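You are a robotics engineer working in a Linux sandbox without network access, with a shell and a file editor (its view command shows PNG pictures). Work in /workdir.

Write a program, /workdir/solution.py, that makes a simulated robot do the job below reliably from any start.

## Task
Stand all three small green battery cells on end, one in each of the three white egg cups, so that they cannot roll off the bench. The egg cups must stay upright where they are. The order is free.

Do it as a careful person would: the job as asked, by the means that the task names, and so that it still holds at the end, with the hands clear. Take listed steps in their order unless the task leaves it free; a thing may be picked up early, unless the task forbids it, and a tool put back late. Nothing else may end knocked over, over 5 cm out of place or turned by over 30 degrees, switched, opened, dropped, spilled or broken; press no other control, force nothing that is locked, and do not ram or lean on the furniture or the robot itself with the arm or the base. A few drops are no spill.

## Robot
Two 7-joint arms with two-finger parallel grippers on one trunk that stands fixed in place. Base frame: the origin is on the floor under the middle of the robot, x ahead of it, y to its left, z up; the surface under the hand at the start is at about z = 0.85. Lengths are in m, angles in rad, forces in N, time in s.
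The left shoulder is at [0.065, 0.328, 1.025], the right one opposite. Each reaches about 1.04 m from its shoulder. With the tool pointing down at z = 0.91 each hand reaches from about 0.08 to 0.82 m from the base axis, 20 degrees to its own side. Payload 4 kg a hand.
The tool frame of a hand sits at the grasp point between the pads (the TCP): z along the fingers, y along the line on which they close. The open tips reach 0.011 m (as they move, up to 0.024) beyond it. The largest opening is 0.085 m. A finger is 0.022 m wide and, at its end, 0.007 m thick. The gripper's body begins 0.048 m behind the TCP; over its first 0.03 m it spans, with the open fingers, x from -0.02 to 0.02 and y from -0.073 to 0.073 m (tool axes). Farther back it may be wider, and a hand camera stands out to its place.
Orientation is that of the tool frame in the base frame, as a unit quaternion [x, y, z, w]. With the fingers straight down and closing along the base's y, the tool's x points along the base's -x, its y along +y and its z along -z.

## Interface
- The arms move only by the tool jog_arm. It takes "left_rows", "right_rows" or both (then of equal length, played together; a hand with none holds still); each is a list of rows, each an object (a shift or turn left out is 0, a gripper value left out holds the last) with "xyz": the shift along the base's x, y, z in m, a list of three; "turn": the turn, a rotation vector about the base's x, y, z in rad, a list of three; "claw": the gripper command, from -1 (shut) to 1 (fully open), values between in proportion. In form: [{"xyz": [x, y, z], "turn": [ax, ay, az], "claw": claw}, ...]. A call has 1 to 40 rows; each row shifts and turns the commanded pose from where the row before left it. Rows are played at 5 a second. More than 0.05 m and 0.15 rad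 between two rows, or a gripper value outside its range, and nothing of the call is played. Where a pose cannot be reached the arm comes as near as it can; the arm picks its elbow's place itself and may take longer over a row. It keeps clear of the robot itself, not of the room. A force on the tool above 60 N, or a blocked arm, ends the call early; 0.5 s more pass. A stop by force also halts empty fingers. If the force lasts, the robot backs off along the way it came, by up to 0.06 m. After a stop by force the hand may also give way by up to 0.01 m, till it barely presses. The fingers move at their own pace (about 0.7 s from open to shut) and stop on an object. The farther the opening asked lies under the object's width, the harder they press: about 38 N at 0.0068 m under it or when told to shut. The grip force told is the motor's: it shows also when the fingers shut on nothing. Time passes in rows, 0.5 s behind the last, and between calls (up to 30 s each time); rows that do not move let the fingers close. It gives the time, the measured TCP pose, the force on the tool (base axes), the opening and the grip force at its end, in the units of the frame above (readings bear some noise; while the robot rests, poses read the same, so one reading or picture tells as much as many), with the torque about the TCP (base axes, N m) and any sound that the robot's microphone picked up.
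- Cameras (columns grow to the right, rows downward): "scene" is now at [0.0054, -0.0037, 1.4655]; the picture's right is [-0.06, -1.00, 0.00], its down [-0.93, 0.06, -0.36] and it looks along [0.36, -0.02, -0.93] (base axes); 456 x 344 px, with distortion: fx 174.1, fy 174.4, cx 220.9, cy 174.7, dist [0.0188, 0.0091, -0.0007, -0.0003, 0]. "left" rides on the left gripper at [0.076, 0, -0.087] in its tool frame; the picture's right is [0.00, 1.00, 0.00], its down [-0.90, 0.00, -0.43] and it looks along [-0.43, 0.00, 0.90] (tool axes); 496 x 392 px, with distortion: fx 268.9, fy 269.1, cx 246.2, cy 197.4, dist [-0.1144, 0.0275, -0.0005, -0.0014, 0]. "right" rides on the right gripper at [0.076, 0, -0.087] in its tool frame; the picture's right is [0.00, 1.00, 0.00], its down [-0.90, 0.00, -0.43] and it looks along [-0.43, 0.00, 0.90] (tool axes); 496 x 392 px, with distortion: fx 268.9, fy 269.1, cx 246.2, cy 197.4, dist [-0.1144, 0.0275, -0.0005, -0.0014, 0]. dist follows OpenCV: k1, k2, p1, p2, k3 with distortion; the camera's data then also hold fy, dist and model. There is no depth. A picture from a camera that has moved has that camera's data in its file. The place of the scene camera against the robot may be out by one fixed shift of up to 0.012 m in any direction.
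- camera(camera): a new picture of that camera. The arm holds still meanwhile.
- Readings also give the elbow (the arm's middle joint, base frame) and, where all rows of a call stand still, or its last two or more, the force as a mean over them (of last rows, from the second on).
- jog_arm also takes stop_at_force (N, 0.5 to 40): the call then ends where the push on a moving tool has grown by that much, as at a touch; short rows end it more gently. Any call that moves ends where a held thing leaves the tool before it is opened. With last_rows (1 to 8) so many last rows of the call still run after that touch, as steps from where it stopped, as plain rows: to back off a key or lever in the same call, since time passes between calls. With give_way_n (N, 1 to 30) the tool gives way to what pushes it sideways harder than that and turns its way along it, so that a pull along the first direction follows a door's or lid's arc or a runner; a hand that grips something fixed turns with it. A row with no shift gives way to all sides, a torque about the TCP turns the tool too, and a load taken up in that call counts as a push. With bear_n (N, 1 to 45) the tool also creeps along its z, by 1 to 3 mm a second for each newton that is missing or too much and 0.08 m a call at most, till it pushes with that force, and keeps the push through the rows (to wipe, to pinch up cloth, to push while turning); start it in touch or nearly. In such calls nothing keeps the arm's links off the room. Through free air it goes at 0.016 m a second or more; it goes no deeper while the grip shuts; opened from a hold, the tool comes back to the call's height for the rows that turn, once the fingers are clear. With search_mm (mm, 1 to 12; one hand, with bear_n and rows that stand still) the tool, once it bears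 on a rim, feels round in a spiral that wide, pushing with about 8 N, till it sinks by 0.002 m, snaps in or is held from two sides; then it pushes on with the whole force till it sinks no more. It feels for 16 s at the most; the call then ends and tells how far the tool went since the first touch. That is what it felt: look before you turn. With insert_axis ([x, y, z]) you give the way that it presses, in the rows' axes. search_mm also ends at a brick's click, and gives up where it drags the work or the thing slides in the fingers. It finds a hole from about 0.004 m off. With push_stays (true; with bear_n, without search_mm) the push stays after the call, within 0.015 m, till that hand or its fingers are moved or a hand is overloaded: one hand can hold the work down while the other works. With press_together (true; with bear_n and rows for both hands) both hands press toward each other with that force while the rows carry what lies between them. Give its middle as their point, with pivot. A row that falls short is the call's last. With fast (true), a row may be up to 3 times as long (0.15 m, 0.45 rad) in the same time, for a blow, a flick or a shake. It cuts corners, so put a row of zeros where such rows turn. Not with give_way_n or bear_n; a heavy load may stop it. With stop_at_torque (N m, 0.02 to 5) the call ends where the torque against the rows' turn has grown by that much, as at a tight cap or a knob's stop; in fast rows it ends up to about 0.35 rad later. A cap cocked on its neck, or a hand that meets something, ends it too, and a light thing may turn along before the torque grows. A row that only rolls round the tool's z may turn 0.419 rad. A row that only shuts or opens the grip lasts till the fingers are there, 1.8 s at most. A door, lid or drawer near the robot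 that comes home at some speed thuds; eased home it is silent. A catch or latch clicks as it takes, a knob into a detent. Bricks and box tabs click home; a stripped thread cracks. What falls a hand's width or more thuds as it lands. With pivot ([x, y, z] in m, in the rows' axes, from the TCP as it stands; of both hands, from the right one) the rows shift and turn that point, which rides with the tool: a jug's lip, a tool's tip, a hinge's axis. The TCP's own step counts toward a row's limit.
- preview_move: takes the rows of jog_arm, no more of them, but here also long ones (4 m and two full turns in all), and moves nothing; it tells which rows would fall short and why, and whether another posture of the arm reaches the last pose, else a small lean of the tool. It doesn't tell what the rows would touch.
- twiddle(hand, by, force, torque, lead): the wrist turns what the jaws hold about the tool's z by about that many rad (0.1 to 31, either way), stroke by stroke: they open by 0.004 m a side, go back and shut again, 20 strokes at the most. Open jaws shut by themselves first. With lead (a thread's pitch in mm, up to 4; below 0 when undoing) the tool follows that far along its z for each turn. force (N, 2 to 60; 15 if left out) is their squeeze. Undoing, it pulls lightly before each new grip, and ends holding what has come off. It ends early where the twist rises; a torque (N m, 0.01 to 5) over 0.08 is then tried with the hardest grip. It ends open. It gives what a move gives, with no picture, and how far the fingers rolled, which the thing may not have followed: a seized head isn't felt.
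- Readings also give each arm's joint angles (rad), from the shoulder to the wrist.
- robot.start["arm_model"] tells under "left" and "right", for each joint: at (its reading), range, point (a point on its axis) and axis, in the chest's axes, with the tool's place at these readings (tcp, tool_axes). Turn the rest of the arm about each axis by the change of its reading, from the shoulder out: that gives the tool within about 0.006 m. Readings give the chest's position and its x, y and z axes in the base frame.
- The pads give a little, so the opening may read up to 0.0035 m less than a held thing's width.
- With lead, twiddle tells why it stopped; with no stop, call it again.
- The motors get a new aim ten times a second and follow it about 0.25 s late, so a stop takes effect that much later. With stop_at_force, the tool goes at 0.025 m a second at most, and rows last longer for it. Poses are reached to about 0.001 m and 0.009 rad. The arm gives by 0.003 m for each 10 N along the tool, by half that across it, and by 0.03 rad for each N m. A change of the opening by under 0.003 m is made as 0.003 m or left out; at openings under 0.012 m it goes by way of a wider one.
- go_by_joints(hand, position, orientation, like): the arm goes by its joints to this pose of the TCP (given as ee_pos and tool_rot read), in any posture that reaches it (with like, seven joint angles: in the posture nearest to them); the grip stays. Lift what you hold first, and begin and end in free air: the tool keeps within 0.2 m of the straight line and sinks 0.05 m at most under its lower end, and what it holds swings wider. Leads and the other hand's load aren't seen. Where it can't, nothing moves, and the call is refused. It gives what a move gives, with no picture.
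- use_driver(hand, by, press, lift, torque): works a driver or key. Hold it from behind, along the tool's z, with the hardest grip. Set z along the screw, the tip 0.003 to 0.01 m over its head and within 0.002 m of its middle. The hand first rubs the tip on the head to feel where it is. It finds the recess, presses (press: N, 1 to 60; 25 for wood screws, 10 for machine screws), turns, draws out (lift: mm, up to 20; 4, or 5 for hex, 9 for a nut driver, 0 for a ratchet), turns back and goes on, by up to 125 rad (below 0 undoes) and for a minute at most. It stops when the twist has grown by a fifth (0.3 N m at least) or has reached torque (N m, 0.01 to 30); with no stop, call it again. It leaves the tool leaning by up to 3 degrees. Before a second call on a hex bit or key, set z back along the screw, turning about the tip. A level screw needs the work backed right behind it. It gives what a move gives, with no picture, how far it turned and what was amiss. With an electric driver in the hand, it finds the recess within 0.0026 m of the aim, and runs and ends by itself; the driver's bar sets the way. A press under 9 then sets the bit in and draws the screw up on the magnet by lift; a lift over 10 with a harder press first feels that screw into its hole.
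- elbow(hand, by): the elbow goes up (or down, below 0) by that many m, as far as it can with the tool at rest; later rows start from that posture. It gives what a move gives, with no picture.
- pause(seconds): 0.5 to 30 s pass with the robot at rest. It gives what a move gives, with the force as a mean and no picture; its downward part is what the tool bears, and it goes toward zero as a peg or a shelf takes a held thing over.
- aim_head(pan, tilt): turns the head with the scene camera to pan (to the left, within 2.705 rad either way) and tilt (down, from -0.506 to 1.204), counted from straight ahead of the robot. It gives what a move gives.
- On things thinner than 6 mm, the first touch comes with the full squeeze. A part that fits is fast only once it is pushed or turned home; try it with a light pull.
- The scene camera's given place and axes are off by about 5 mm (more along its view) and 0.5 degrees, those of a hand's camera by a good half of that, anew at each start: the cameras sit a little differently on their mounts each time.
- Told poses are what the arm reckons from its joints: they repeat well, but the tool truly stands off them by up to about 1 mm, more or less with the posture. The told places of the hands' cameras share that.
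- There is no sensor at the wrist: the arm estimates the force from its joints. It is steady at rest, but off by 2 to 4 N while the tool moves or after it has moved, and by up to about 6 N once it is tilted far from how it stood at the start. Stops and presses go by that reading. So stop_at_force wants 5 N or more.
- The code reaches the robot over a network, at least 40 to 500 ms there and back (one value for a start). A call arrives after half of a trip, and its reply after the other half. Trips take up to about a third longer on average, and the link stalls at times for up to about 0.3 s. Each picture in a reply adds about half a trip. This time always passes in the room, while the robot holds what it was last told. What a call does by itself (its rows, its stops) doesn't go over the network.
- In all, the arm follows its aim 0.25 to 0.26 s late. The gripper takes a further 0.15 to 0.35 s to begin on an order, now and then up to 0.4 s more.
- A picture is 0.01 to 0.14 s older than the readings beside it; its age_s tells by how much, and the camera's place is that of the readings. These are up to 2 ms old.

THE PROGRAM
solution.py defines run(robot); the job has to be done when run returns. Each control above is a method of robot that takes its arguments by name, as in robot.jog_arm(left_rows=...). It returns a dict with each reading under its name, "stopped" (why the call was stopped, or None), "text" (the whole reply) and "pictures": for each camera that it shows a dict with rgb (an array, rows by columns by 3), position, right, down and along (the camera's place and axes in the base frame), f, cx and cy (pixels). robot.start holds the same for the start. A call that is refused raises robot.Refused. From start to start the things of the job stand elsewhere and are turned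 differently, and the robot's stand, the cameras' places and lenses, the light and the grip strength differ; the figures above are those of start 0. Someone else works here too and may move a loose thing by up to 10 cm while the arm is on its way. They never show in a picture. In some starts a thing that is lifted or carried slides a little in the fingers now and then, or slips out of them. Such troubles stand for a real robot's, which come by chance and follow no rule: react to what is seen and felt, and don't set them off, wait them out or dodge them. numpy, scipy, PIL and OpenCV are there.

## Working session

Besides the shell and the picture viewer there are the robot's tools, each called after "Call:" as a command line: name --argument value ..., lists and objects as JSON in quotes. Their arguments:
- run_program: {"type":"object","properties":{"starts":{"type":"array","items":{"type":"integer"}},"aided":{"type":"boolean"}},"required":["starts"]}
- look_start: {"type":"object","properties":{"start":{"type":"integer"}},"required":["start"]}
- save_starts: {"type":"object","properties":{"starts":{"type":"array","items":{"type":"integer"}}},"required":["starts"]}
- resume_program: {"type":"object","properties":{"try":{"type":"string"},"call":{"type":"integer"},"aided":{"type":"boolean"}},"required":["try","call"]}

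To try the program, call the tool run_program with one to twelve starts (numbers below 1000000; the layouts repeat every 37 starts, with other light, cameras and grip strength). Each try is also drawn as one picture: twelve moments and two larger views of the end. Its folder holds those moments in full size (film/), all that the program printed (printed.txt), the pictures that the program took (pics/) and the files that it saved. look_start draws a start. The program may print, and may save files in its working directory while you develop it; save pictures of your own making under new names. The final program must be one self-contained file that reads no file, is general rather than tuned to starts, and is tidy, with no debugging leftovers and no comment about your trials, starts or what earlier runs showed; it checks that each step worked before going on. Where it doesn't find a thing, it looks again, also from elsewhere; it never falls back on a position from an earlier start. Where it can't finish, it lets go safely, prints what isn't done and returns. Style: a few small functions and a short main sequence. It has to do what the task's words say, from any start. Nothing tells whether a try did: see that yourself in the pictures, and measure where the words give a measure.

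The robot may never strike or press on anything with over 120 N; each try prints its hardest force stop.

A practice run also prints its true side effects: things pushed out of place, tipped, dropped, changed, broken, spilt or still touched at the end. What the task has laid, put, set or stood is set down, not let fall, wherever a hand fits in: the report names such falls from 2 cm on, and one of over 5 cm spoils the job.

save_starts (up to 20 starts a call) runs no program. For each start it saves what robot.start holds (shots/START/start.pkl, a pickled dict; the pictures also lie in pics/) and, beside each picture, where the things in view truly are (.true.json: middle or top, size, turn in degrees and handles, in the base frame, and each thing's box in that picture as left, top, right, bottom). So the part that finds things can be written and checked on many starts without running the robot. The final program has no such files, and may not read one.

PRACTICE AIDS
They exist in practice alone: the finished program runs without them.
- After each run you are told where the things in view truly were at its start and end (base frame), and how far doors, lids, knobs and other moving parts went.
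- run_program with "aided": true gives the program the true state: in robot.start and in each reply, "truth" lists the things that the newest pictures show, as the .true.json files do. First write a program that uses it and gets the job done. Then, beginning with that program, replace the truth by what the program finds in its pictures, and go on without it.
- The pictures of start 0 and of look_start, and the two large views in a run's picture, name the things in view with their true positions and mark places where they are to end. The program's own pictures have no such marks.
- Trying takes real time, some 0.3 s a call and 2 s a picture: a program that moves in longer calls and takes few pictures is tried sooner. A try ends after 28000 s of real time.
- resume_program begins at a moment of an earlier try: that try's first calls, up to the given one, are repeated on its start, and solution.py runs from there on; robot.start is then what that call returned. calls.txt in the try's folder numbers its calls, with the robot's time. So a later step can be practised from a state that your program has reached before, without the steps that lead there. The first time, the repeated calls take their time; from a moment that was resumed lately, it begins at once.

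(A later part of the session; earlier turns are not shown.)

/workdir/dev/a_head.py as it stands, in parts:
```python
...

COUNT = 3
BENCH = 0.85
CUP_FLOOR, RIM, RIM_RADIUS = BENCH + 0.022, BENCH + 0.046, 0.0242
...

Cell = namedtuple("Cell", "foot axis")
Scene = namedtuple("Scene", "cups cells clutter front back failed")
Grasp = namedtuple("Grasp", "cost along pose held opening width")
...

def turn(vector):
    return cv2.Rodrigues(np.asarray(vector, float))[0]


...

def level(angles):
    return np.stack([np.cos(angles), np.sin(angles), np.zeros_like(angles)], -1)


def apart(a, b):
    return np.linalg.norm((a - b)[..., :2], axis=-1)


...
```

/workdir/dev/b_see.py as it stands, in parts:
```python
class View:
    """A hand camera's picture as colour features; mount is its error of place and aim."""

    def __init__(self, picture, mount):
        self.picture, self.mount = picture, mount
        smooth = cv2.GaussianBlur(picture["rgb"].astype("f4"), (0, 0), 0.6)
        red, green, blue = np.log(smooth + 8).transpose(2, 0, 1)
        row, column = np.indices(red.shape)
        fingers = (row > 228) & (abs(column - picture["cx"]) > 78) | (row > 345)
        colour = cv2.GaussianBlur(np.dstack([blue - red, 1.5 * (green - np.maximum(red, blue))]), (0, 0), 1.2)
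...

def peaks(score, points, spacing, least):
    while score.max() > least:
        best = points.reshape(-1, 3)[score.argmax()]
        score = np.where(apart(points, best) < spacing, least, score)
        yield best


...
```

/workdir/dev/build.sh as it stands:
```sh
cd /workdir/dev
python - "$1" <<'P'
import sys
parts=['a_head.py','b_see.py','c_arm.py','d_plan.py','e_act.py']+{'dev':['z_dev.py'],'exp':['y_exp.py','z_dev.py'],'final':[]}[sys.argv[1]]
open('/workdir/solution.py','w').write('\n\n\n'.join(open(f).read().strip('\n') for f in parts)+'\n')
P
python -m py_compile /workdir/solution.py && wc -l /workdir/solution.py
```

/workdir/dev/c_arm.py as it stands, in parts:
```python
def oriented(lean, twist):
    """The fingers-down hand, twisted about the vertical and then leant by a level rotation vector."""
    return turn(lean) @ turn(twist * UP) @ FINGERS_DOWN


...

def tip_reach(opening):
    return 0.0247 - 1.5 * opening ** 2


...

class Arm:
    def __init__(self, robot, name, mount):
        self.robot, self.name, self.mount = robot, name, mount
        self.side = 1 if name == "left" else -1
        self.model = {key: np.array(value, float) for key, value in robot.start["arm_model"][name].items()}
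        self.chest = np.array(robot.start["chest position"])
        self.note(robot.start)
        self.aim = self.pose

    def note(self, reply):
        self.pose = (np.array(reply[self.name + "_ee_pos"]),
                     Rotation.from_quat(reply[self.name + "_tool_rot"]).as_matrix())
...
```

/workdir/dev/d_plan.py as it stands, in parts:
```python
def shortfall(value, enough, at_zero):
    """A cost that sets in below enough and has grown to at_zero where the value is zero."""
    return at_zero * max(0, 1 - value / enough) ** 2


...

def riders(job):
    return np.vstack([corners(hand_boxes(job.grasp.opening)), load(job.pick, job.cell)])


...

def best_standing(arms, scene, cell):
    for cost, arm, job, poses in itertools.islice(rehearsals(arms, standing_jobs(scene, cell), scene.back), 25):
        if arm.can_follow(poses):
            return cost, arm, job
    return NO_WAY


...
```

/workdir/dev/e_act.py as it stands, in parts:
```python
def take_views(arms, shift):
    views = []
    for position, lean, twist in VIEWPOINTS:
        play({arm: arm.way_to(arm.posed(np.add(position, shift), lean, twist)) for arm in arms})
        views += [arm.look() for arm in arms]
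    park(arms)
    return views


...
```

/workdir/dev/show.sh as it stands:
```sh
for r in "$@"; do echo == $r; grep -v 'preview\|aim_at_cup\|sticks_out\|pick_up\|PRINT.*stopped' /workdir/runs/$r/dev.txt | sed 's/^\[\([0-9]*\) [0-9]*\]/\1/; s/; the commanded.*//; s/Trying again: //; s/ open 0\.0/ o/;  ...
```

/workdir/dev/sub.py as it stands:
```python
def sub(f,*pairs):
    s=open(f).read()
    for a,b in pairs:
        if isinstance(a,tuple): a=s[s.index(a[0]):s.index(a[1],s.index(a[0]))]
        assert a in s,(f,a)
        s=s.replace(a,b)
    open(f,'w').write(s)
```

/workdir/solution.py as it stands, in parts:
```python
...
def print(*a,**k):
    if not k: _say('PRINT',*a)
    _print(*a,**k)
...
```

```bash
cd /workdir/dev; bash show.sh 012_start58 012_start62 012_start46 012_start57; export OMP_NUM_THREADS=1; python t_place.py 012
```

```text
== 012_start58

18 survey b205 521,-91,857@104/0(e3 t0) 487,216,857@328/0(e1 t0) 435,-47,857@92/0(e3 t0)
25 plan left 11.5 move o24 435,-47,857@92/0 tilt 15 az 272 -> 431,-120,857@260/0 az 80 in 10 [-0.1]
31 PRINT the fingers did not close on the cell
48 survey b204 487,216,857@328/0(e1 t0) 520,-89,857@105/0(e2 t0) 497,-119,857@90/0(e4 t0)
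54 plan left 12.1 move o24 487,216,857@328/0 tilt 15 az 148 -> 431,-90,857@260/0 az 80 in 0 [-0.0] [-0.1]
80 survey b204 433,-91,857@260/0(e1 t0) 520,-90,857@104/0(e2 t0) 496,-119,857@90/0(e3 t0)
81 plan right 0.0 UP o24 433,-91,857@260/0 tilt 45 az 260 -> 456,144,897@0/90 az 255 in 10 [0.5] [5.0]
111 survey b204 454,148,897@0/90(e3 t90) 520,-87,857@105/0(e4 t0) 497,-118,857@90/0(e4 t0)
115 plan left 19.9 move o64 520,-87,857@105/0 tilt 35 az 195 -> 431,-150,857@140/0 az 230 in 0 [-0.6] [5.1]
143 survey b189 453,147,897@0/90(e2 t90) 433,-147,857@139/0(e3 t0) 497,-118,857@91/0(e4 t0)
144 plan right 0.0 UP o24 433,-147,857@139/0 tilt 45 az 139 -> 475,-394,897@0/90 az 135 in 10 [-0.3] [2.6]
172 survey b189 453,147,897@0/90(e2 t90) 476,-393,897@0/90(e2 t90) 497,-119,857@90/0(e4 t0)
174 plan left 21.9 move o64 497,-119,857@90/0 tilt 15 az 180 -> 431,-150,857@180/0 az 270 in 0 [-0.4]
182 stopped stopped in row 14 (left hand): the held thing left the tool
201 survey b189 453,147,897@0/90(e2 t90) 476,-394,897@0/90(e3 t90) 434,-147,857@177/0(e1 t0)
202 plan left 0.0 UP o24 434,-147,857@177/0 tilt 45 az 177 -> 373,11,897@0/90 az 180 in 10 [0.4] [1.1]
230 survey b189 454,148,897@0/90(e2 t90) 370,13,897@0/90(e2 t90) 476,-394,897@0/90(e2 t90)
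230 PRINT All cells stand in their cups.
230 end real 745

== 012_start62

18 survey b195 417,-147,857@181/0(e2 t0) 379,-47,857@166/0(e2 t0) 377,167,857@54/0(e3 t0)
21 plan right 0.5 UP o24 379,-47,857@166/0 tilt 35 az 166 -> 465,-38,897@0/90 az 164 in 20 [-0.0] [2.3]
51 survey b197 464,-39,897@0/90(e1 t90) 416,-148,857@181/0(e3 t0) 378,166,857@54/0(e3 t0)
56 plan left 7.5 move o24 378,166,857@54/0 tilt 3 az 234 -> 383,150,857@180/0 az 360 in 10 [-0.3]
62 PRINT the fingers did not close on the cell
79 survey b197 464,-39,897@0/90(e1 t90) 416,-148,857@182/0(e3 t0) 412,128,857@46/0(e2 t0)
84 plan left 7.9 move o24 416,-148,857@182/0 tilt 35 az 182 -> 403,-90,857@160/0 az 160 in 0 [42.1]
89 PRINT the hand met something on its way down
106 survey b197 464,-39,897@0/90(e1 t90) 417,-148,857@181/0(e3 t0) 412,128,857@46/0(e3 t0)
111 plan left 8.2 move o24 417,-148,857@181/0 tilt 15 az 181 -> 403,-90,857@160/0 az 160 in 0 [0.4] [0.1]
137 survey b197 464,-39,897@0/90(e1 t90) 401,-89,857@158/0(e2 t0) 412,128,857@46/0(e3 t0)
138 plan right 0.0 UP o24 401,-89,857@158/0 tilt 45 az 158 -> 332,-170,897@0/90 az 270 in 0 [-0.7] [2.5]
168 survey b197 464,-39,897@0/90(e1 t90) 333,-169,897@0/90(e1 t90) 412,128,857@46/0(e2 t0)
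170 plan left 8.9 move o24 412,128,857@46/0 tilt 25 az 226 -> 383,120,857@260/0 az 80 in 0 [0.0] [0.7]
198 survey b197 464,-39,897@0/90(e1 t90) 332,-170,897@0/90(e1 t90) 383,120,857@260/0(e2 t0)
201 plan right 7.1 move o24 383,120,857@260/0 tilt 25 az 260 -> 403,120,857@180/0 az 180 in 10 [-0.2] [0.2]
229 survey b197 333,-170,897@0/90(e0 t90) 464,-39,897@0/90(e1 t90) 405,121,857@178/0(e2 t0)
230 plan right 0.0 UP o24 405,121,857@178/0 tilt 45 az 178 -> 459,219,897@0/90 az 180 in 0 [-0.6] [1.4]
258 survey b197 460,219,897@0/90(e1 t90) 332,-170,897@0/90(e1 t90) 464,-39,897@0/90(e1 t90)
258 PRINT All cells stand in their cups.
258 end real 905

== 012_start46

16 survey b193 423,69,857@91/0(e2 t0) 425,305,857@188/0(e3 t0) 337,-114,857@92/0(e2 t0)
18 plan right 2.9 UP o24 425,305,857@188/0 tilt 35 az 188 -> 351,215,897@0/90 az 180 in 0 [-0.2]
24 PRINT the fingers did not close on the cell
41 survey b197 423,69,857@91/0(e2 t0) 353,256,857@189/0(e3 t0) 337,-114,857@92/0(e1 t0)
43 plan right 0.5 UP o24 337,-114,857@92/0 tilt 35 az 92 -> 417,-132,897@0/90 az 149 in 40 [-0.1] [1.2]
71 survey b193 413,-131,897@0/90(e3 t90) 423,69,857@91/0(e2 t0) 353,256,857@189/0(e3 t0)
76 plan left 10.4 move o64 423,69,857@91/0 tilt 25 az 181 -> 403,90,857@140/0 az 230 in 0 [0.2] [0.5]
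104 survey b189 413,-130,897@0/90(e3 t90) 402,90,857@139/0(e2 t0) 353,256,857@188/0(e3 t0)
106 plan right 1.5 UP o24 402,90,857@139/0 tilt 35 az 139 -> 351,216,897@0/90 az 180 in 0 [-0.3] [2.4]
134 survey b193 413,-130,897@0/90(e3 t90) 348,218,897@0/90(e2 t90) 353,256,857@189/0(e3 t0)
137 plan left 12.6 move o64 353,256,857@189/0 tilt 25 az 99 -> 383,120,857@180/0 az 89 in 38 [0.2] [0.6]
163 survey b193 413,-130,897@0/90(e3 t90) 348,218,897@0/90(e2 t90) 380,120,857@180/0(e4 t0)
164 plan right 0.0 UP o24 380,120,857@180/0 tilt 45 az 180 -> 349,10,897@0/90 az 270 in 15 [-0.2] [3.8]
194 survey b185 413,-130,897@0/90(e3 t90) 348,218,897@0/90(e2 t90) 349,10,897@0/90(e1 t90)
194 PRINT All cells stand in their cups.
194 end real 641

== 012_start57

16 survey b208 449,245,857@146/0(e3 t0) 390,-169,857@218/0(e1 t0) 321,-32,857@323/0(e1 t0)
18 plan left 0.5 UP o24 390,-169,857@218/0 tilt 35 az 218 -> 476,-84,897@0/90 az 180 in 8 [-0.4]
25 stopped stopped in row 15 (left hand): the held thing left the tool
42 survey b208 449,246,857@146/0(e3 t0) 371,-188,857@205/0(e1 t0) 320,-32,857@323/0(e1 t0)
44 plan left 5.7 UP o24 371,-188,857@205/0 tilt 35 az 205 -> 476,-85,897@0/90 az 180 in 23 [-0.1] [4.3]
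72 survey b208 475,-85,897@0/90(e0 t90) 449,245,857@146/0(e3 t0) 320,-32,857@324/0(e1 t0)
77 plan left 10.3 move o24 449,245,857@146/0 tilt 15 az 146 -> 443,120,857@180/0 az 180 in 0 [-0.5] [5.6]
104 survey b208 475,-85,897@0/90(e0 t90) 442,121,857@180/0(e2 t0) 320,-32,857@323/0(e1 t0)
105 plan right 0.0 UP o24 442,121,857@180/0 tilt 45 az 180 -> 319,198,897@0/90 az 180 in 0 [0.5]
112 stopped stopped in row 9 (right hand): the held thing left the tool
129 survey b208 475,-84,897@0/90(e1 t90) 437,120,857@183/0(e2 t0) 320,-32,857@323/0(e1 t0)
130 plan right 0.0 UP o24 437,120,857@183/0 tilt 45 az 183 -> 319,197,897@0/90 az 180 in 0 [-0.2] [3.0]
158 survey b206 475,-85,897@0/90(e0 t90) 318,198,897@0/90(e1 t90) 321,-32,857@323/0(e1 t0)
160 plan left 7.9 move o24 321,-32,857@323/0 tilt 3 az 143 -> 405,60,857@180/0 az 360 in 69 [-0.6] [0.0]
186 survey b208 475,-85,897@0/90(e0 t90) 318,197,897@0/90(e1 t90) 403,60,857@180/0(e2 t0)
187 plan right 0.5 UP o24 403,60,857@180/0 tilt 35 az 180 -> 404,-43,897@0/90 az 180 in 0 [-0.5] [3.8]
215 survey b208 475,-85,897@0/90(e0 t90) 403,-44,897@0/90(e1 t90) 318,197,897@0/90(e1 t90)
215 PRINT All cells stand in their cups.
215 end real 686

012_46 52 r t55 aim-cup -0.4 -1.4 | held-aim -0.6 -0.0 | final-held -0.8  0.4 | final-cup -1.7 -1.0 tilt 90 90 F [-6.  3.  2.]
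012_46 115 r t55 aim-cup -2.0  1.0 | held-aim -1.9  0.5 | final-held -0.1 -0.5 | final-cup -4.0  1.0 tilt 90 90 F [-5.  3.  3.]
012_46 173 r t44 aim-cup -1.0  1.0 | held-aim -0.0 -0.3 | final-held -1.0  0.3 | final-cup -2.0  1.0 tilt 90 90 F [-4.  0.  2.]
012_49 28 r t45 aim-cup -0.0 -2.0 | held-aim -0.5  0.1 | final-held  0.5 -0.1 | final-cup -0.0 -2.0 tilt 90 90 F [-2. -0.  1.]
012_49 90 l t55 aim-cup -1.0 -1.0 | held-aim  0.2  0.9 | final-held -0.2 -0.9 | final-cup -1.0 -1.0 tilt 91 90 F [2. 4. 4.]
012_49 153 r t46 aim-cup -2.0  0.0 | held-aim -0.9  0.3 | final-held -0.1 -0.3 | final-cup -3.0  0.0 tilt 90 90 F [ 0. -1.  0.]
012_56 65 r t55 aim-cup  0.0  1.0 | held-aim -1.1  0.2 | final-held  0.1  0.8 | final-cup -1.0  2.0 tilt 90 90 F [2. 0. 5.]
012_56 129 r t45 aim-cup  1.0 -0.0 | held-aim -1.6 -1.5 | final-held  0.6  0.5 | final-cup -0.0 -1.0 tilt 90 90 F [2. 0. 4.]
012_56 191 r t45 aim-cup  0.7 -0.7 | held-aim -1.2  0.4 | final-held -0.2 -0.4 | final-cup -0.7 -0.7 tilt 90 90 F [2. 1. 2.]
012_57 53 l t55 aim-cup -1.0 -0.0 | held-aim -1.4  1.1 | final-held  0.4 -1.1 | final-cup -2.0 -0.0 tilt 90 90 F [-2. -1.  1.]
012_57 139 r t45 aim-cup -2.0 -1.0 | held-aim -1.5  0.6 | final-held  1.5  0.4 | final-cup -2.0  0.0 tilt 91 90 F [0. 0. 2.]
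012_57 196 r t55 aim-cup -1.0  0.0 | held-aim -0.7  0.6 | final-held  0.7 -0.6 | final-cup -1.0  0.0 tilt 90 90 F [1. 1. 2.]
012_58 90 r t45 aim-cup  0.5  2.2 | held-aim  1.3  1.4 | final-held  0.4  0.1 | final-cup  2.1  3.7 tilt 92 90 F [ 0. -2.  2.]
012_58 153 r t45 aim-cup  2.8 -0.0 | held-aim -1.9  1.2 | final-held  0.4  0.3 | final-cup  1.4  1.4 tilt 90 90 F [-3. -2. -1.]
012_58 211 l t45 aim-cup -0.0  2.0 | held-aim -0.9 -0.4 | final-held -0.1  0.4 | final-cup -1.0  2.0 tilt 90 90 F [-1. -0.  3.]
012_62 30 r t55 aim-cup -1.0 -0.3 | held-aim -1.2 -0.3 | final-held  0.2  0.1 | final-cup -1.9 -0.5 tilt 90 90 F [-2. -2.  3.]
012_62 147 r t45 aim-cup -1.0  2.0 | held-aim  0.3 -1.0 | final-held -0.3  0.0 | final-cup -1.0  1.0 tilt 90 90 F [-1.  1.  0.]
012_62 239 r t45 aim-cup -0.0 -1.0 | held-aim  0.4 -0.1 | final-held -0.4  0.1 | final-cup -0.0 -1.0 tilt 90 90 F [-2.  0.  2.]
```

```bash
cd /workdir/dev; cat calls.py; python calls.py 012_start62 left 84 93; sed -n '84,93p' ../runs/012_start62/calls.txt | cut -c1-250; grep -n 'preview' ../runs/012_start62/dev.txt | cut -c1-250 | head
```

```text
import sys,pickle,numpy as np
from scipy.spatial.transform import Rotation as R
np.set_printoptions(precision=4,suppress=True,linewidth=200)
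run,hand,a,b=sys.argv[1:5]
L=pickle.load(open(f'/workdir/runs/{run}/log.pkl','rb'))
for i in range(int(a)-1,int(b)):
    n,k,r=L[i]
    if hand+'_ee_pos' not in r: print(i+1,n); continue
    rows=k.get(hand+'_rows',[])
    s=np.sum([x.get('xyz',[0,0,0]) for x in rows],0) if rows else ''
    print(i+1,n,len(rows),s,'->',np.array(r[hand+'_ee_pos']),'F',np.round(r[hand+'_force'],1),'T',np.round(r[hand+'_wrist_torque'],2),'o',r[hand+'_opening'],r[hand+'_finger_force'],'j',np.round(r[hand+'_joint angles'],1),(r.get('stopped') or '')[:20])
84 preview_move
85 jog_arm 1 [0 0 0] -> [0.2799 0.5501 1.1302] F [0.6 0.1 0.2] T [0.   0.06 0.17] o 0.0237 0.0 j [-0.3 -0.   0.5  1.6  0.   1.6  0. ] 
86 jog_arm 17 [ 0.129  -0.6982 -0.1692] -> [ 0.4086 -0.1473  0.9611] F [ 0.2  1.8 -1.7] T [-0.06 -0.09 -0.06] o 0.0237 0.2 j [ 0.9  0.7 -0.5  1.5  1.   1.2 -1.8] 
87 camera
88 jog_arm 1 [ 0.0005 -0.0006  0.    ] -> [ 0.4095 -0.1491  0.9612] F [ 0.3  0.9 -4.3] T [ 0.07 -0.26  0.02] o 0.0237 0.0 j [ 0.9  0.7 -0.5  1.5  1.   1.2 -1.8] 
89 jog_arm 21 [ 0.      0.     -0.0843] -> [ 0.4096 -0.1483  0.9186] F [ 2.3 -0.9 -0.3] T [0.12 0.32 0.1 ] o 0.0237 0.2 j [ 0.9  0.7 -0.5  1.5  1.1  1.1 -1.9] stopped in row 10 (l
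90 jog_arm 1 [0 0 0] -> [ 0.4095 -0.1483  0.9185] F [ 2.3 -0.9 -0.3] T [0.11 0.31 0.09] o 0.0237 0.0 j [ 0.9  0.7 -0.5  1.5  1.1  1.1 -1.9] 
91 jog_arm 2 [0.     0.     0.0524] -> [ 0.4088 -0.1486  0.9714] F [ 0.4 -1.4 -2.7] T [ 0.34 -0.13  0.14] o 0.0237 0.1 j [ 0.9  0.7 -0.5  1.4  1.   1.2 -1.8] 
92 jog_arm 17 [-0.1296  0.6983  0.159 ] -> [0.2792 0.55   1.13  ] F [ 0.7 -0.1 -0.5] T [ 0.1   0.05 -0.04] o 0.0237 0.1 j [-0.2 -0.   0.5  1.6  0.   1.5 -0. ] 
93 jog_arm 1 [0 0 0] -> [0.2792 0.5495 1.1303] F [ 1.2 -0.6  0.4] T [ 0.2   0.12 -0.06] o 0.0851 0.1 j [-0.2 -0.   0.5  1.6  0.   1.5 -0. ] 
84 180.6 s preview_move
85 182.4 s jog_arm
86 187.4 s jog_arm
87 187.7 s camera
88 189.6 s jog_arm
89 192.6 s jog_arm
90 193.6 s jog_arm
91 194.8 s jog_arm
92 199.2 s jog_arm
93 200.8 s jog_arm
2:[20 37] preview right hand would fall short: row 18, 19, 20, 21, 22, 23 (row 18: the arm would meet the robot's body; short by 0.007 m and 0.279 rad; another posture of the arm reaches the last pose)
```

```bash
cd /workdir/dev; bash build.sh final; cd ..; python - <<'P'
import ast,re
s=open('solution.py').read(); t=ast.parse(s)
names=[]
for n in ast.walk(t):
    if isinstance(n,(ast.FunctionDef,ast.ClassDef)): names.append(n.name)
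for n in t.body:
    if isinstance(n,ast.Assign):
        for x in ast.walk(n.targets[0]):
            if isinstance(x,ast.Name): names.append(x.id)
    if isinstance(n,(ast.Import,ast.ImportFrom)): names+= [a.asname or a.name for a in n.names]
for n in names:
    if len(re.findall(r'\b%s\b'%n,s))<2: print('unused',n)
for f in ast.walk(t):
    if isinstance(f,ast.FunctionDef):
        used={x.id for x in ast.walk(f) if isinstance(x,ast.Name) and isinstance(x.ctx,ast.Load)}
        for a in f.args.args:
            if a.arg not in used: print('unused arg',f.name,a.arg)
        for x in ast.walk(f):
            if isinstance(x,ast.Name) and isinstance(x.ctx,ast.Store) and x.id not in used and x.id!='_': print('unused var',f.name,x.id)
print(max(map(len,s.split('\n'))), sum(isinstance(f,ast.FunctionDef) for f in ast.walk(t)), max((f.end_lineno-f.lineno+1,f.name) for f in ast.walk(t) if isinstance(f,ast.FunctionDef)))
print([f.name for f in ast.walk(t) if isinstance(f,ast.FunctionDef) and not ast.get_docstring(f)])
P
cat dev/slips.py | head -20
```

```text
917 /workdir/solution.py
unused run
117 104 (20, 'find_cells')
['turn', 'turn_between', 'unit', 'level', 'apart', 'grid', 'middle', 'spine', 'search_area', 'peaks', 'lying', 'in_cup', 'standing_in', 'stands', 'green_within', 'lean_and_twist', 'shifted', 'alike', 'tip_reach', 'corners', 'park', 'riders', 'best_standing', 'take_views', 'holds', 'in_hand', 'move_cell', 'attempt', 'empty_cups', 'run', '__init__', 'place', 'project', 'shows', 'misfit', '__init__', 'note', 'can_follow', 'way_to', 'go_straight', 'follow', 'grip', 'posed', 'look']
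from acc import *
for run in sys.argv[1:]:
    L=pickle.load(open(f'/workdir/runs/{run}/log.pkl','rb')); o=[]
    for i,(n,k,r) in enumerate(L):
        for h in ('left','right'):
            if n=='jog_arm' and k.get(h+'_rows')==[{'claw':-1.0}] and r[h+'_opening']>0.005:
                g=pose_of(r,h); cs=[t for l in L[i-4:i] for t in cells_of(l[2])]
                if not cs: continue
                c=min(cs,key=lambda t:np.linalg.norm(t['centre']-g[0]))
                if c['centre'][2]>0.858: continue
                cor=g[0]+g[1]@np.array([0.011*-np.sign(g[1][2,0]),0,tip_reach(r[h+'_opening'])])
                f=unit(g[1][:,2]*LEVEL); al=(c['centre']-cor)@f
                lost=None
                for j in range(i+1,min(i+9,len(L))):
                    if 'claw' in str(L[j][1]): break
                    if 'left the tool' in str(L[j][2].get('stopped')): lost=(j-i,L[j][2]['stopped'][11:17],'z%.0f'%((L[j][2][h+'_ee_pos'][2]-g[0][2])*1000)); break
                o.append('%s%d t%d h%.1f a%.0f o%.1f F%.0f%s'%(h[0],i+1,round(np.degrees(np.arccos(-g[1][2,2]))),(cor[2]-BENCH)*1000,al*1000,r[h+'_opening']*1000,r[h+'_finger_force'],' LOST%s'%(lost,) if lost else ''))
    print(run,' | '.join(o))
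```

```bash
cd /workdir/dev; python - <<'P'
from sub import sub
sub('a_head.py',
 ('Cell = namedtuple("Cell", "foot axis")\n','''# A cell's axis runs from its flat green foot to its silver end; a cup is the middle of its rim.
Cell = namedtuple("Cell", "foot axis")
'''),
 ('COUNT = 3\n','COUNT = 3\n'),
 ('def turn(vector):\n','# Geometry\n\ndef turn(vector):\n'),
 ('def level(angles):\n','def level(angles):\n    """Level unit vectors at these angles from the x axis."""\n'),
 ('def apart(a, b):\n','def apart(a, b):\n    """The distance as seen from above."""\n'),
)
sub('b_see.py',
 ('class View:\n','# Seeing\n\nclass View:\n'),
 ('def peaks(score, points, spacing, least):\n','def peaks(score, points, spacing, least):\n    """The points where the score peaks above least, the best first."""\n'))
sub('c_arm.py',
 ('def oriented(lean, twist):\n','# Moving\n\ndef oriented(lean, twist):\n'),
 ('def tip_reach(opening):\n','def tip_reach(opening):\n    """How far the fingertips reach beyond the TCP."""\n'),
 ('class Arm:\n','class Arm:\n    """One arm with its hand and camera; pose is where it is, aim where it was told to be."""\n\n'))
sub('d_plan.py',
 ('def shortfall(value, enough, at_zero):\n','# Planning\n\ndef shortfall(value, enough, at_zero):\n'),
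 ('def riders(job):\n','def riders(job):\n    """The corners of the hand and the ends of the cell in it, in the tool\'s axes."""\n'),
 ('def best_standing(arms, scene, cell):\n','def best_standing(arms, scene, cell):\n    """The cheapest way to stand this cell up that an arm can follow, as (cost, arm, job)."""\n'))
sub('e_act.py',
 ('def take_views(arms, shift):\n','# Doing the job\n\ndef take_views(arms, shift):\n'))
P
bash build.sh final; sed -n 1,60p ../solution.py; grep -n '#' ../solution.py; grep -n 'open(\|print(' ../solution.py; cp ../solution.py final_v1.py
```

```text
936 /workdir/solution.py
"""Stand three green battery cells on their flat ends, one in each of three egg cups.

Each round surveys the bench with both hand cameras, plans one move and carries it out.
A cell is gripped at its silver end by a leaning hand, which then leans the other way to
upend it. A cell that leaves no room for that grip is first laid down in a better place.
Poses are (position, rotation matrix) pairs in the robot's base frame.
"""
import contextlib
import itertools
from collections import namedtuple

import cv2
import numpy as np
from scipy import ndimage
from scipy.optimize import least_squares
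from scipy.spatial.transform import Rotation

COUNT = 3
BENCH = 0.85
CUP_FLOOR, RIM, RIM_RADIUS = BENCH + 0.022, BENCH + 0.046, 0.0242
LENGTH, GREEN_LENGTH, RADIUS = 0.05, 0.037, 0.00675
AHEAD, LEFT, UP = np.eye(3)
LEVEL, ANYWHERE = AHEAD + LEFT, np.ones(3)
FINGERS_DOWN = np.diag([-1.0, 1.0, -1.0])

TIP_HOLD, DROOP, CARRY_HEIGHT = 0.009, 0.001, BENCH + 0.085
MOVING_COST, TOO_COSTLY = 7, 50
NO_WAY = (np.inf, None, None)
ROUNDS, MOST_IDLE_ROUNDS = 30, 3

# Poses of the left hand as (position, lean toward the robot, twist); the right hand mirrors them.
PARKED = ((0.28, 0.55, 1.13), 0, 1.25 * np.pi)
VIEWPOINTS = (((0.31, 0.3, 1.17), 0.25, 1.45 * np.pi), ((0.32, 0.2, 1.17), 0.35, np.pi),
              ((0.30, 0.2, 1.17), 0.25, 0.5 * np.pi), ((0.29, 0.2, 1.17), 0.25, 0.2))
VIEWPOINT_SHIFTS = ((0, 0, 0), (0, 0.1, -0.04), (0.02, -0.04, -0.07))
ELBOW_UP = [-0.8, 0, 0, 1.6, 0, 1.6, 0]

# A cell's axis runs from its flat green foot to its silver end; a cup is the middle of its rim.
Cell = namedtuple("Cell", "foot axis")
Scene = namedtuple("Scene", "cups cells clutter front back failed")
Grasp = namedtuple("Grasp", "cost along pose held opening width")
Job = namedtuple("Job", "cost cell grasp pick inward target place")


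class Setback(Exception):
    """A step did not go as planned; holds the reason and any hand pose that is better avoided."""


# Geometry

def turn(vector):
    return cv2.Rodrigues(np.asarray(vector, float))[0]


def turn_between(a, b):
    return Rotation.from_matrix(b @ a.T).as_rotvec()


def unit(vectors):
    return vectors / (np.linalg.norm(vectors, axis=-1, keepdims=True) + 1e-12)
31:# Poses of the left hand as (position, lean toward the robot, twist); the right hand mirrors them.
38:# A cell's axis runs from its flat green foot to its silver end; a cup is the middle of its rim.
49:# Geometry
85:# Seeing
366:# Moving
565:# Planning
664:        # Should the cell slip, it would tumble toward the end that it is held by.
783:# Doing the job
909:        print("Trying again:", setback.args[0])
932:            print("Looking again: no free way to a cell and a cup was found")
936:    print(f"Not done: {missing} of the cups hold no standing cell." if missing else "All cells stand in their cups.")
```

Call:
run_program --starts '[75,77,78,79,88,89]'

```text
start 75: the program ran to its end; ended at 392 s after 173 calls; force stops 0; side effects: none; picture: runs/013_start75/film.png
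truly, at the start (base frame, m): rechargeable cell middle [0.352, 0.185, 0.857], turned 124.0 degrees; egg cup top [0.421, 0.211, 0.872], turned 87.0 degrees; rechargeable cell middle [0.3, 0.07, 0.857], turned -90.0 degrees; egg cup top [0.344, 0.018, 0.872], turned 67.0 degrees; rechargeable cell middle [0.261, -0.023, 0.857], turned -144.0 degrees; egg cup top [0.364, -0.077, 0.872], turned -34.0 degrees; fruit dryer switch middle [0.481, 0.3, 1.132], turned to -0.0 degrees (shut 0.0, open 36.0); fruit dryer door middle [0.483, 0.397, 0.985], turned to 0.0 degrees (shut 0.0, open 120.0); churn lid middle [0.547, 0.01, 1.006], turned to -0.0 degrees (shut 0.0, open 100.0); egg cup middle [0.421, 0.211, 0.873], turned 87.0 degrees; fruit dryer upper tray middle [0.635, 0.4, 1.044], slid to 0.0 (shut 0.0, open 0.2); egg cup middle [0.364, -0.077, 0.873], turned -34.0 degrees; churn beater middle [0.55, -0.004, 0.95], turned to -0.0 degrees (shut 0.0, open 360.0); fruit dryer middle [0.64, 0.4, 1.005], turned -90.0 degrees; churn crank middle [0.55, -0.091, 0.914], turned to -0.0 degrees (shut 0.0, open 360.0); apple ring middle [0.31, 0.356, 0.854], turned -90.0 degrees
truly, at the end (base frame, m): rechargeable cell middle [0.42, 0.209, 0.897], turned 119.0 degrees; egg cup top [0.421, 0.211, 0.872], turned 87.0 degrees; rechargeable cell middle [0.344, 0.017, 0.897], turned -179.0 degrees; egg cup top [0.344, 0.018, 0.872], turned 67.0 degrees; rechargeable cell middle [0.363, -0.077, 0.897], turned 90.0 degrees; egg cup top [0.364, -0.077, 0.872], turned -34.0 degrees; new-laid egg middle [0.363, -0.592, 0.891], turned -90.0 degrees; new-laid egg middle [0.363, -0.644, 0.891], turned -90.0 degrees; new-laid egg middle [0.417, -0.592, 0.891], turned -90.0 degrees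; apple ring middle [0.31, 0.512, 0.854], turned -90.0 degrees; apple ring middle [0.31, 0.59, 0.854], turned -90.0 degrees; new-laid egg middle [0.417, -0.644, 0.891], turned -90.0 degrees; fruit dryer door middle [0.483, 0.397, 0.985], turned to 0.0 degrees (shut 0.0, open 120.0); new-laid egg middle [0.363, -0.696, 0.891], turned -90.0 degrees; apple ring middle [0.31, 0.434, 0.854], turned -90.0 degrees; nest egg tray middle [0.39, -0.67, 0.86], turned -90.0 degrees
truly, parts that move: fruit dryer switch turns from 0 (shut) to 36 (open) degrees: -0 at the start, -0 to -0 on the way, -0 at the end; fruit dryer door turns from 0 (shut) to 120 (open) degrees: 0 at the start, 0 to 0 on the way, 0 at the end; churn lid turns from 0 (shut) to 100 (open) degrees: -0 at the start, -0 to -0 on the way, -0 at the end; fruit dryer upper tray slides from 0 (shut) to 200 (open) mm: 0 at the start, 0 to 0 on the way, 0 at the end; churn beater turns from 0 (shut) to 360 (open) degrees: -0 at the start, -0 to -0 on the way, -0 at the end; churn crank turns from 0 (shut) to 360 (open) degrees: -0 at the start, -0 to -0 on the way, -0 at the end; stand mixer beater turns from 0 (shut) to 180 (open) degrees: 0 at the start, 0 to 0 on the way, 0 at the end; stand mixer head turns from 0 (shut) to 50 (open) degrees: 0 at the start, 0 to 0 on the way, 0 at the end
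All cells stand in their cups.

start 77: the program ran to its end; ended at 327 s after 167 calls; force stops 0; side effects: none; picture: runs/013_start77/film.png
truly, at the start (base frame, m): rechargeable cell middle [0.41, 0.253, 0.857], turned 2.0 degrees; egg cup top [0.425, 0.166, 0.872], turned -49.0 degrees; rechargeable cell middle [0.361, -0.002, 0.857], turned -73.0 degrees; egg cup top [0.446, -0.086, 0.872], turned 162.0 degrees; rechargeable cell middle [0.322, -0.144, 0.857], turned 143.0 degrees; egg cup top [0.401, -0.177, 0.872], turned 41.0 degrees; fruit dryer switch middle [0.531, 0.25, 1.132], turned to -0.0 degrees (shut 0.0, open 36.0); churn lid middle [0.597, -0.04, 1.006], turned to -0.0 degrees (shut 0.0, open 100.0); egg cup middle [0.401, -0.177, 0.873], turned 41.0 degrees; churn beater middle [0.6, -0.054, 0.95], turned to -0.0 degrees (shut 0.0, open 360.0); egg cup middle [0.446, -0.086, 0.873], turned 162.0 degrees; churn crank middle [0.6, -0.141, 0.914], turned to -0.0 degrees (shut 0.0, open 360.0); rubber bung middle [0.35, -0.26, 0.865], turned -90.0 degrees; stand mixer beater middle [0.59, -0.42, 0.981], turned to 0.0 degrees (shut 0.0, open 180.0); butter churn middle [0.6, -0.04, 0.925], turned -90.0 degrees; egg cup middle [0.425, 0.166, 0.873], turned -49.0 degrees
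truly, at the end (base frame, m): rechargeable cell middle [0.424, 0.168, 0.897], turned 46.0 degrees; egg cup top [0.425, 0.166, 0.872], turned -49.0 degrees; rechargeable cell middle [0.444, -0.086, 0.897], turned 90.0 degrees; egg cup top [0.446, -0.086, 0.872], turned 162.0 degrees; rechargeable cell middle [0.4, -0.176, 0.897], turned 92.0 degrees; egg cup top [0.401, -0.177, 0.872], turned 41.0 degrees; apple ring middle [0.36, 0.54, 0.854], turned -90.0 degrees; new-laid egg middle [0.413, -0.642, 0.891], turned -90.0 degrees; apple ring middle [0.36, 0.462, 0.854], turned -90.0 degrees; new-laid egg middle [0.413, -0.694, 0.891], turned -90.0 degrees; new-laid egg middle [0.467, -0.642, 0.891], turned -90.0 degrees; apple ring middle [0.36, 0.384, 0.854], turned -90.0 degrees; new-laid egg middle [0.467, -0.694, 0.891], turned -90.0 degrees; new-laid egg middle [0.413, -0.746, 0.891], turned -90.0 degrees; fruit dryer door middle [0.533, 0.347, 0.985], turned to 0.0 degrees (shut 0.0, open 120.0); nest egg tray middle [0.44, -0.72, 0.86], turned -90.0 degrees
truly, parts that move: fruit dryer switch turns from 0 (shut) to 36 (open) degrees: -0 at the start, -0 to -0 on the way, -0 at the end; churn lid turns from 0 (shut) to 100 (open) degrees: -0 at the start, -0 to -0 on the way, -0 at the end; churn beater turns from 0 (shut) to 360 (open) degrees: -0 at the start, -0 to -0 on the way, -0 at the end; churn crank turns from 0 (shut) to 360 (open) degrees: -0 at the start, -0 to -0 on the way, -0 at the end; stand mixer beater turns from 0 (shut) to 180 (open) degrees: 0 at the start, 0 to 0 on the way, 0 at the end; fruit dryer door turns from 0 (shut) to 120 (open) degrees: 0 at the start, 0 to 0 on the way, 0 at the end; stand mixer head turns from 0 (shut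) to 50 (open) degrees: 0 at the start, 0 to 0 on the way, 0 at the end; fruit dryer middle tray slides from 0 (shut) to 200 (open) mm: 0 at the start, 0 to 0 on the way, 0 at the end
All cells stand in their cups.

start 78: the program ran to its end; ended at 479 s after 234 calls; force stops 0; side effects: none; picture: runs/013_start78/film.png
truly, at the start (base frame, m): rechargeable cell middle [0.314, 0.239, 0.857], turned 17.0 degrees; egg cup top [0.382, 0.212, 0.872], turned -50.0 degrees; rechargeable cell middle [0.325, -0.015, 0.857], turned 158.0 degrees; egg cup top [0.387, 0.044, 0.872], turned -36.0 degrees; rechargeable cell middle [0.256, -0.054, 0.857], turned -10.0 degrees; egg cup top [0.259, -0.136, 0.872], turned -41.0 degrees; fruit dryer door middle [0.483, 0.397, 0.985], turned to 0.0 degrees (shut 0.0, open 120.0); fruit dryer upper tray middle [0.635, 0.4, 1.044], slid to 0.0 (shut 0.0, open 0.2); fruit dryer middle [0.64, 0.4, 1.005], turned -90.0 degrees; fruit dryer middle tray middle [0.635, 0.4, 0.974], slid to 0.0 (shut 0.0, open 0.2); egg cup middle [0.382, 0.212, 0.873], turned -50.0 degrees; apple ring middle [0.31, 0.356, 0.854], turned -90.0 degrees; churn lid middle [0.547, 0.01, 1.006], turned to -0.0 degrees (shut 0.0, open 100.0); fruit dryer lower tray middle [0.635, 0.4, 0.904], slid to 0.0 (shut 0.0, open 0.2); apple ring middle [0.31, 0.434, 0.854], turned -90.0 degrees; churn beater middle [0.55, -0.004, 0.95], turned to -0.0 degrees (shut 0.0, open 360.0)
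truly, at the end (base frame, m): rechargeable cell middle [0.381, 0.212, 0.897], turned 90.0 degrees; egg cup top [0.382, 0.212, 0.872], turned -50.0 degrees; rechargeable cell middle [0.388, 0.044, 0.897], turned 45.0 degrees; egg cup top [0.387, 0.044, 0.872], turned -36.0 degrees; rechargeable cell middle [0.259, -0.138, 0.897], turned -165.0 degrees; egg cup top [0.259, -0.136, 0.872], turned -41.0 degrees; new-laid egg middle [0.363, -0.592, 0.891], turned -90.0 degrees; new-laid egg middle [0.363, -0.644, 0.891], turned -90.0 degrees; new-laid egg middle [0.417, -0.592, 0.891], turned -90.0 degrees; apple ring middle [0.31, 0.512, 0.854], turned -90.0 degrees; apple ring middle [0.31, 0.59, 0.854], turned -90.0 degrees; new-laid egg middle [0.417, -0.644, 0.891], turned -90.0 degrees; fruit dryer door middle [0.483, 0.397, 0.985], turned to 0.0 degrees (shut 0.0, open 120.0); new-laid egg middle [0.363, -0.696, 0.891], turned -90.0 degrees; apple ring middle [0.31, 0.434, 0.854], turned -90.0 degrees; new-laid egg middle [0.417, -0.696, 0.891], turned -90.0 degrees
truly, parts that move: fruit dryer door turns from 0 (shut) to 120 (open) degrees: 0 at the start, 0 to 0 on the way, 0 at the end; fruit dryer upper tray slides from 0 (shut) to 200 (open) mm: 0 at the start, 0 to 0 on the way, 0 at the end; fruit dryer middle tray slides from 0 (shut) to 200 (open) mm: 0 at the start, 0 to 0 on the way, 0 at the end; churn lid turns from 0 (shut) to 100 (open) degrees: -0 at the start, -0 to -0 on the way, -0 at the end; fruit dryer lower tray slides from 0 (shut) to 200 (open) mm: 0 at the start, 0 to 0 on the way, 0 at the end; churn beater turns from 0 (shut) to 360 (open) degrees: -0 at the start, -0 to -0 on the way, -0 at the end; churn crank turns from 0 (shut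) to 360 (open) degrees: -0 at the start, -0 to -0 on the way, -0 at the end; stand mixer beater turns from 0 (shut) to 180 (open) degrees: 0 at the start, 0 to 0 on the way, 0 at the end
Trying again: the fingers did not close on the cell
All cells stand in their cups.

start 79: the program ran to its end; ended at 377 s after 177 calls; force stops 0; side effects: none; picture: runs/013_start79/film.png
truly, at the start (base frame, m): rechargeable cell middle [0.308, 0.362, 0.857], turned 176.0 degrees; egg cup top [0.387, 0.234, 0.872], turned 6.0 degrees; rechargeable cell middle [0.35, 0.02, 0.857], turned -90.0 degrees; egg cup top [0.439, -0.034, 0.872], turned -21.0 degrees; rechargeable cell middle [0.353, -0.168, 0.857], turned 82.0 degrees; egg cup top [0.312, -0.115, 0.872], turned -79.0 degrees; fruit dryer door middle [0.533, 0.347, 0.985], turned to 0.0 degrees (shut 0.0, open 120.0); egg cup middle [0.387, 0.234, 0.873], turned 6.0 degrees; apple ring middle [0.36, 0.306, 0.854], turned -90.0 degrees; churn lid middle [0.597, -0.04, 1.006], turned to -0.0 degrees (shut 0.0, open 100.0); fruit dryer upper tray middle [0.685, 0.35, 1.044], slid to 0.0 (shut 0.0, open 0.2); egg cup middle [0.312, -0.115, 0.873], turned -79.0 degrees; fruit dryer middle [0.69, 0.35, 1.005], turned -90.0 degrees; apple ring middle [0.36, 0.384, 0.854], turned -90.0 degrees; fruit dryer middle tray middle [0.685, 0.35, 0.974], slid to 0.0 (shut 0.0, open 0.2); egg cup middle [0.439, -0.034, 0.873], turned -21.0 degrees
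truly, at the end (base frame, m): rechargeable cell middle [0.386, 0.235, 0.897], turned 91.0 degrees; egg cup top [0.387, 0.234, 0.872], turned 6.0 degrees; rechargeable cell middle [0.436, -0.034, 0.897], turned 89.0 degrees; egg cup top [0.439, -0.034, 0.872], turned -20.0 degrees; rechargeable cell middle [0.313, -0.117, 0.897], turned -165.0 degrees; egg cup top [0.312, -0.115, 0.872], turned -79.0 degrees; apple ring middle [0.36, 0.54, 0.854], turned -90.0 degrees; new-laid egg middle [0.413, -0.642, 0.891], turned -90.0 degrees; apple ring middle [0.36, 0.462, 0.854], turned -90.0 degrees; freshly filled cherry jar middle [0.35, 0.75, 0.907], turned -90.0 degrees; apple ring middle [0.36, 0.384, 0.854], turned -90.0 degrees; fruit dryer door middle [0.533, 0.347, 0.985], turned to 0.0 degrees (shut 0.0, open 120.0); nest egg tray middle [0.44, -0.72, 0.86], turned -90.0 degrees; stand mixer beater middle [0.59, -0.42, 0.981], turned to 0.0 degrees (shut 0.0, open 180.0); mixer bowl middle [0.59, -0.438, 0.966], turned -90.0 degrees; apple ring middle [0.36, 0.306, 0.854], turned -90.0 degrees
truly, parts that move: fruit dryer door turns from 0 (shut) to 120 (open) degrees: 0 at the start, 0 to 0 on the way, 0 at the end; churn lid turns from 0 (shut) to 100 (open) degrees: -0 at the start, -0 to -0 on the way, -0 at the end; fruit dryer upper tray slides from 0 (shut) to 200 (open) mm: 0 at the start, 0 to 0 on the way, 0 at the end; fruit dryer middle tray slides from 0 (shut) to 200 (open) mm: 0 at the start, 0 to 0 on the way, 0 at the end; churn beater turns from 0 (shut) to 360 (open) degrees: -0 at the start, -0 to -0 on the way, -0 at the end; churn crank turns from 0 (shut) to 360 (open) degrees: -0 at the start, -0 to -0 on the way, -0 at the end; stand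 mixer beater turns from 0 (shut) to 180 (open) degrees: 0 at the start, 0 to 0 on the way, 0 at the end; stand mixer head turns from 0 (shut) to 50 (open) degrees: 0 at the start, 0 to 0 on the way, 0 at the end
All cells stand in their cups.

start 88: the program ran to its end; ended at 427 s after 190 calls; force stops 0; side effects: none; picture: runs/013_start88/film.png
truly, at the start (base frame, m): rechargeable cell middle [0.44, 0.273, 0.857], turned -85.0 degrees; egg cup top [0.359, 0.175, 0.872], turned -88.0 degrees; rechargeable cell middle [0.369, -0.017, 0.857], turned 71.0 degrees; egg cup top [0.353, -0.086, 0.872], turned -175.0 degrees; rechargeable cell middle [0.294, -0.174, 0.857], turned 20.0 degrees; egg cup top [0.387, -0.242, 0.872], turned 49.0 degrees; fruit dryer door middle [0.533, 0.297, 0.985], turned to 0.0 degrees (shut 0.0, open 120.0); churn lid middle [0.597, -0.09, 1.006], turned to -0.0 degrees (shut 0.0, open 100.0); churn beater middle [0.6, -0.104, 0.95], turned to -0.0 degrees (shut 0.0, open 360.0); egg cup middle [0.359, 0.175, 0.873], turned -88.0 degrees; churn crank middle [0.6, -0.191, 0.914], turned to -0.0 degrees (shut 0.0, open 360.0); egg cup middle [0.387, -0.242, 0.873], turned 49.0 degrees; egg cup middle [0.353, -0.086, 0.873], turned -175.0 degrees; apple ring middle [0.36, 0.256, 0.854], turned -90.0 degrees; fruit dryer upper tray middle [0.685, 0.3, 1.044], slid to 0.0 (shut 0.0, open 0.2); butter churn middle [0.6, -0.09, 0.925], turned -90.0 degrees
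truly, at the end (base frame, m): rechargeable cell middle [0.356, 0.176, 0.897], turned 90.0 degrees; egg cup top [0.359, 0.175, 0.872], turned -88.0 degrees; rechargeable cell middle [0.352, -0.087, 0.897], turned 106.0 degrees; egg cup top [0.353, -0.086, 0.872], turned -175.0 degrees; rechargeable cell middle [0.387, -0.244, 0.897], turned -180.0 degrees; egg cup top [0.387, -0.242, 0.872], turned 49.0 degrees; freshly filled cherry jar middle [0.35, 0.7, 0.907], turned -90.0 degrees; apple ring middle [0.36, 0.49, 0.854], turned -90.0 degrees; new-laid egg middle [0.413, -0.692, 0.891], turned -90.0 degrees; apple ring middle [0.36, 0.412, 0.854], turned -90.0 degrees; new-laid egg middle [0.467, -0.692, 0.891], turned -90.0 degrees; new-laid egg middle [0.413, -0.744, 0.891], turned -90.0 degrees; stand mixer beater middle [0.59, -0.47, 0.981], turned to 0.0 degrees (shut 0.0, open 180.0); apple ring middle [0.36, 0.334, 0.854], turned -90.0 degrees; mixer bowl middle [0.59, -0.488, 0.966], turned -90.0 degrees; new-laid egg middle [0.467, -0.744, 0.891], turned -90.0 degrees
truly, parts that move: fruit dryer door turns from 0 (shut) to 120 (open) degrees: 0 at the start, 0 to 0 on the way, 0 at the end; churn lid turns from 0 (shut) to 100 (open) degrees: -0 at the start, -0 to -0 on the way, -0 at the end; churn beater turns from 0 (shut) to 360 (open) degrees: -0 at the start, -0 to -0 on the way, -0 at the end; churn crank turns from 0 (shut) to 360 (open) degrees: -0 at the start, -0 to -0 on the way, -0 at the end; fruit dryer upper tray slides from 0 (shut) to 200 (open) mm: 0 at the start, 0 to 0 on the way, 0 at the end; stand mixer beater turns from 0 (shut) to 180 (open) degrees: 0 at the start, 0 to 0 on the way, 0 at the end; fruit dryer switch turns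 from 0 (shut) to 36 (open) degrees: -0 at the start, -0 to -0 on the way, -0 at the end; fruit dryer middle tray slides from 0 (shut) to 200 (open) mm: 0 at the start, 0 to 0 on the way, 0 at the end
Trying again: the fingers did not close on the cell
All cells stand in their cups.

start 89: the program ran to its end; ended at 528 s after 261 calls; force stops 0; side effects: none; picture: runs/013_start89/film.png
truly, at the start (base frame, m): rechargeable cell middle [0.418, 0.271, 0.857], turned 75.0 degrees; egg cup top [0.305, 0.269, 0.872], turned -44.0 degrees; rechargeable cell middle [0.309, 0.055, 0.857], turned 122.0 degrees; egg cup top [0.417, 0.046, 0.872], turned -27.0 degrees; rechargeable cell middle [0.31, -0.101, 0.857], turned -21.0 degrees; egg cup top [0.389, -0.231, 0.872], turned -127.0 degrees; fruit dryer switch middle [0.481, 0.3, 1.132], turned to -0.0 degrees (shut 0.0, open 36.0); fruit dryer door middle [0.483, 0.397, 0.985], turned to 0.0 degrees (shut 0.0, open 120.0); churn lid middle [0.547, 0.01, 1.006], turned to -0.0 degrees (shut 0.0, open 100.0); churn beater middle [0.55, -0.004, 0.95], turned to -0.0 degrees (shut 0.0, open 360.0); churn crank middle [0.55, -0.091, 0.914], turned to -0.0 degrees (shut 0.0, open 360.0); egg cup middle [0.305, 0.269, 0.873], turned -44.0 degrees; fruit dryer upper tray middle [0.635, 0.4, 1.044], slid to 0.0 (shut 0.0, open 0.2); rubber bung middle [0.3, -0.21, 0.865], turned -90.0 degrees; egg cup middle [0.389, -0.231, 0.873], turned -127.0 degrees; fruit dryer middle [0.64, 0.4, 1.005], turned -90.0 degrees
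truly, at the end (base frame, m): rechargeable cell middle [0.306, 0.27, 0.897], turned -179.0 degrees; egg cup top [0.305, 0.269, 0.872], turned -44.0 degrees; rechargeable cell middle [0.417, 0.047, 0.897], turned 89.0 degrees; egg cup top [0.417, 0.046, 0.872], turned -27.0 degrees; rechargeable cell middle [0.386, -0.231, 0.897], turned 91.0 degrees; egg cup top [0.389, -0.231, 0.872], turned -127.0 degrees; new-laid egg middle [0.363, -0.592, 0.891], turned -90.0 degrees; new-laid egg middle [0.363, -0.644, 0.891], turned -90.0 degrees; apple ring middle [0.31, 0.512, 0.854], turned -90.0 degrees; new-laid egg middle [0.417, -0.592, 0.891], turned -90.0 degrees; apple ring middle [0.31, 0.59, 0.854], turned -90.0 degrees; new-laid egg middle [0.417, -0.644, 0.891], turned -90.0 degrees; fruit dryer door middle [0.483, 0.397, 0.985], turned to 0.0 degrees (shut 0.0, open 120.0); new-laid egg middle [0.363, -0.696, 0.891], turned -90.0 degrees; apple ring middle [0.31, 0.434, 0.854], turned -90.0 degrees; new-laid egg middle [0.417, -0.696, 0.891], turned -90.0 degrees
truly, parts that move: fruit dryer switch turns from 0 (shut) to 36 (open) degrees: -0 at the start, -0 to -0 on the way, -0 at the end; fruit dryer door turns from 0 (shut) to 120 (open) degrees: 0 at the start, 0 to 0 on the way, 0 at the end; churn lid turns from 0 (shut) to 100 (open) degrees: -0 at the start, -0 to -0 on the way, -0 at the end; churn beater turns from 0 (shut) to 360 (open) degrees: -0 at the start, -0 to -0 on the way, -0 at the end; churn crank turns from 0 (shut) to 360 (open) degrees: -0 at the start, -0 to -0 on the way, -0 at the end; fruit dryer upper tray slides from 0 (shut) to 200 (open) mm: 0 at the start, 0 to 0 on the way, 0 at the end; stand mixer beater turns from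 0 (shut) to 180 (open) degrees: 0 at the start, 0 to 0 on the way, 0 at the end; stand mixer head turns from 0 (shut) to 50 (open) degrees: 0 at the start, 0 to 0 on the way, 0 at the end
Trying again: the fingers did not close on the cell
All cells stand in their cups.
```

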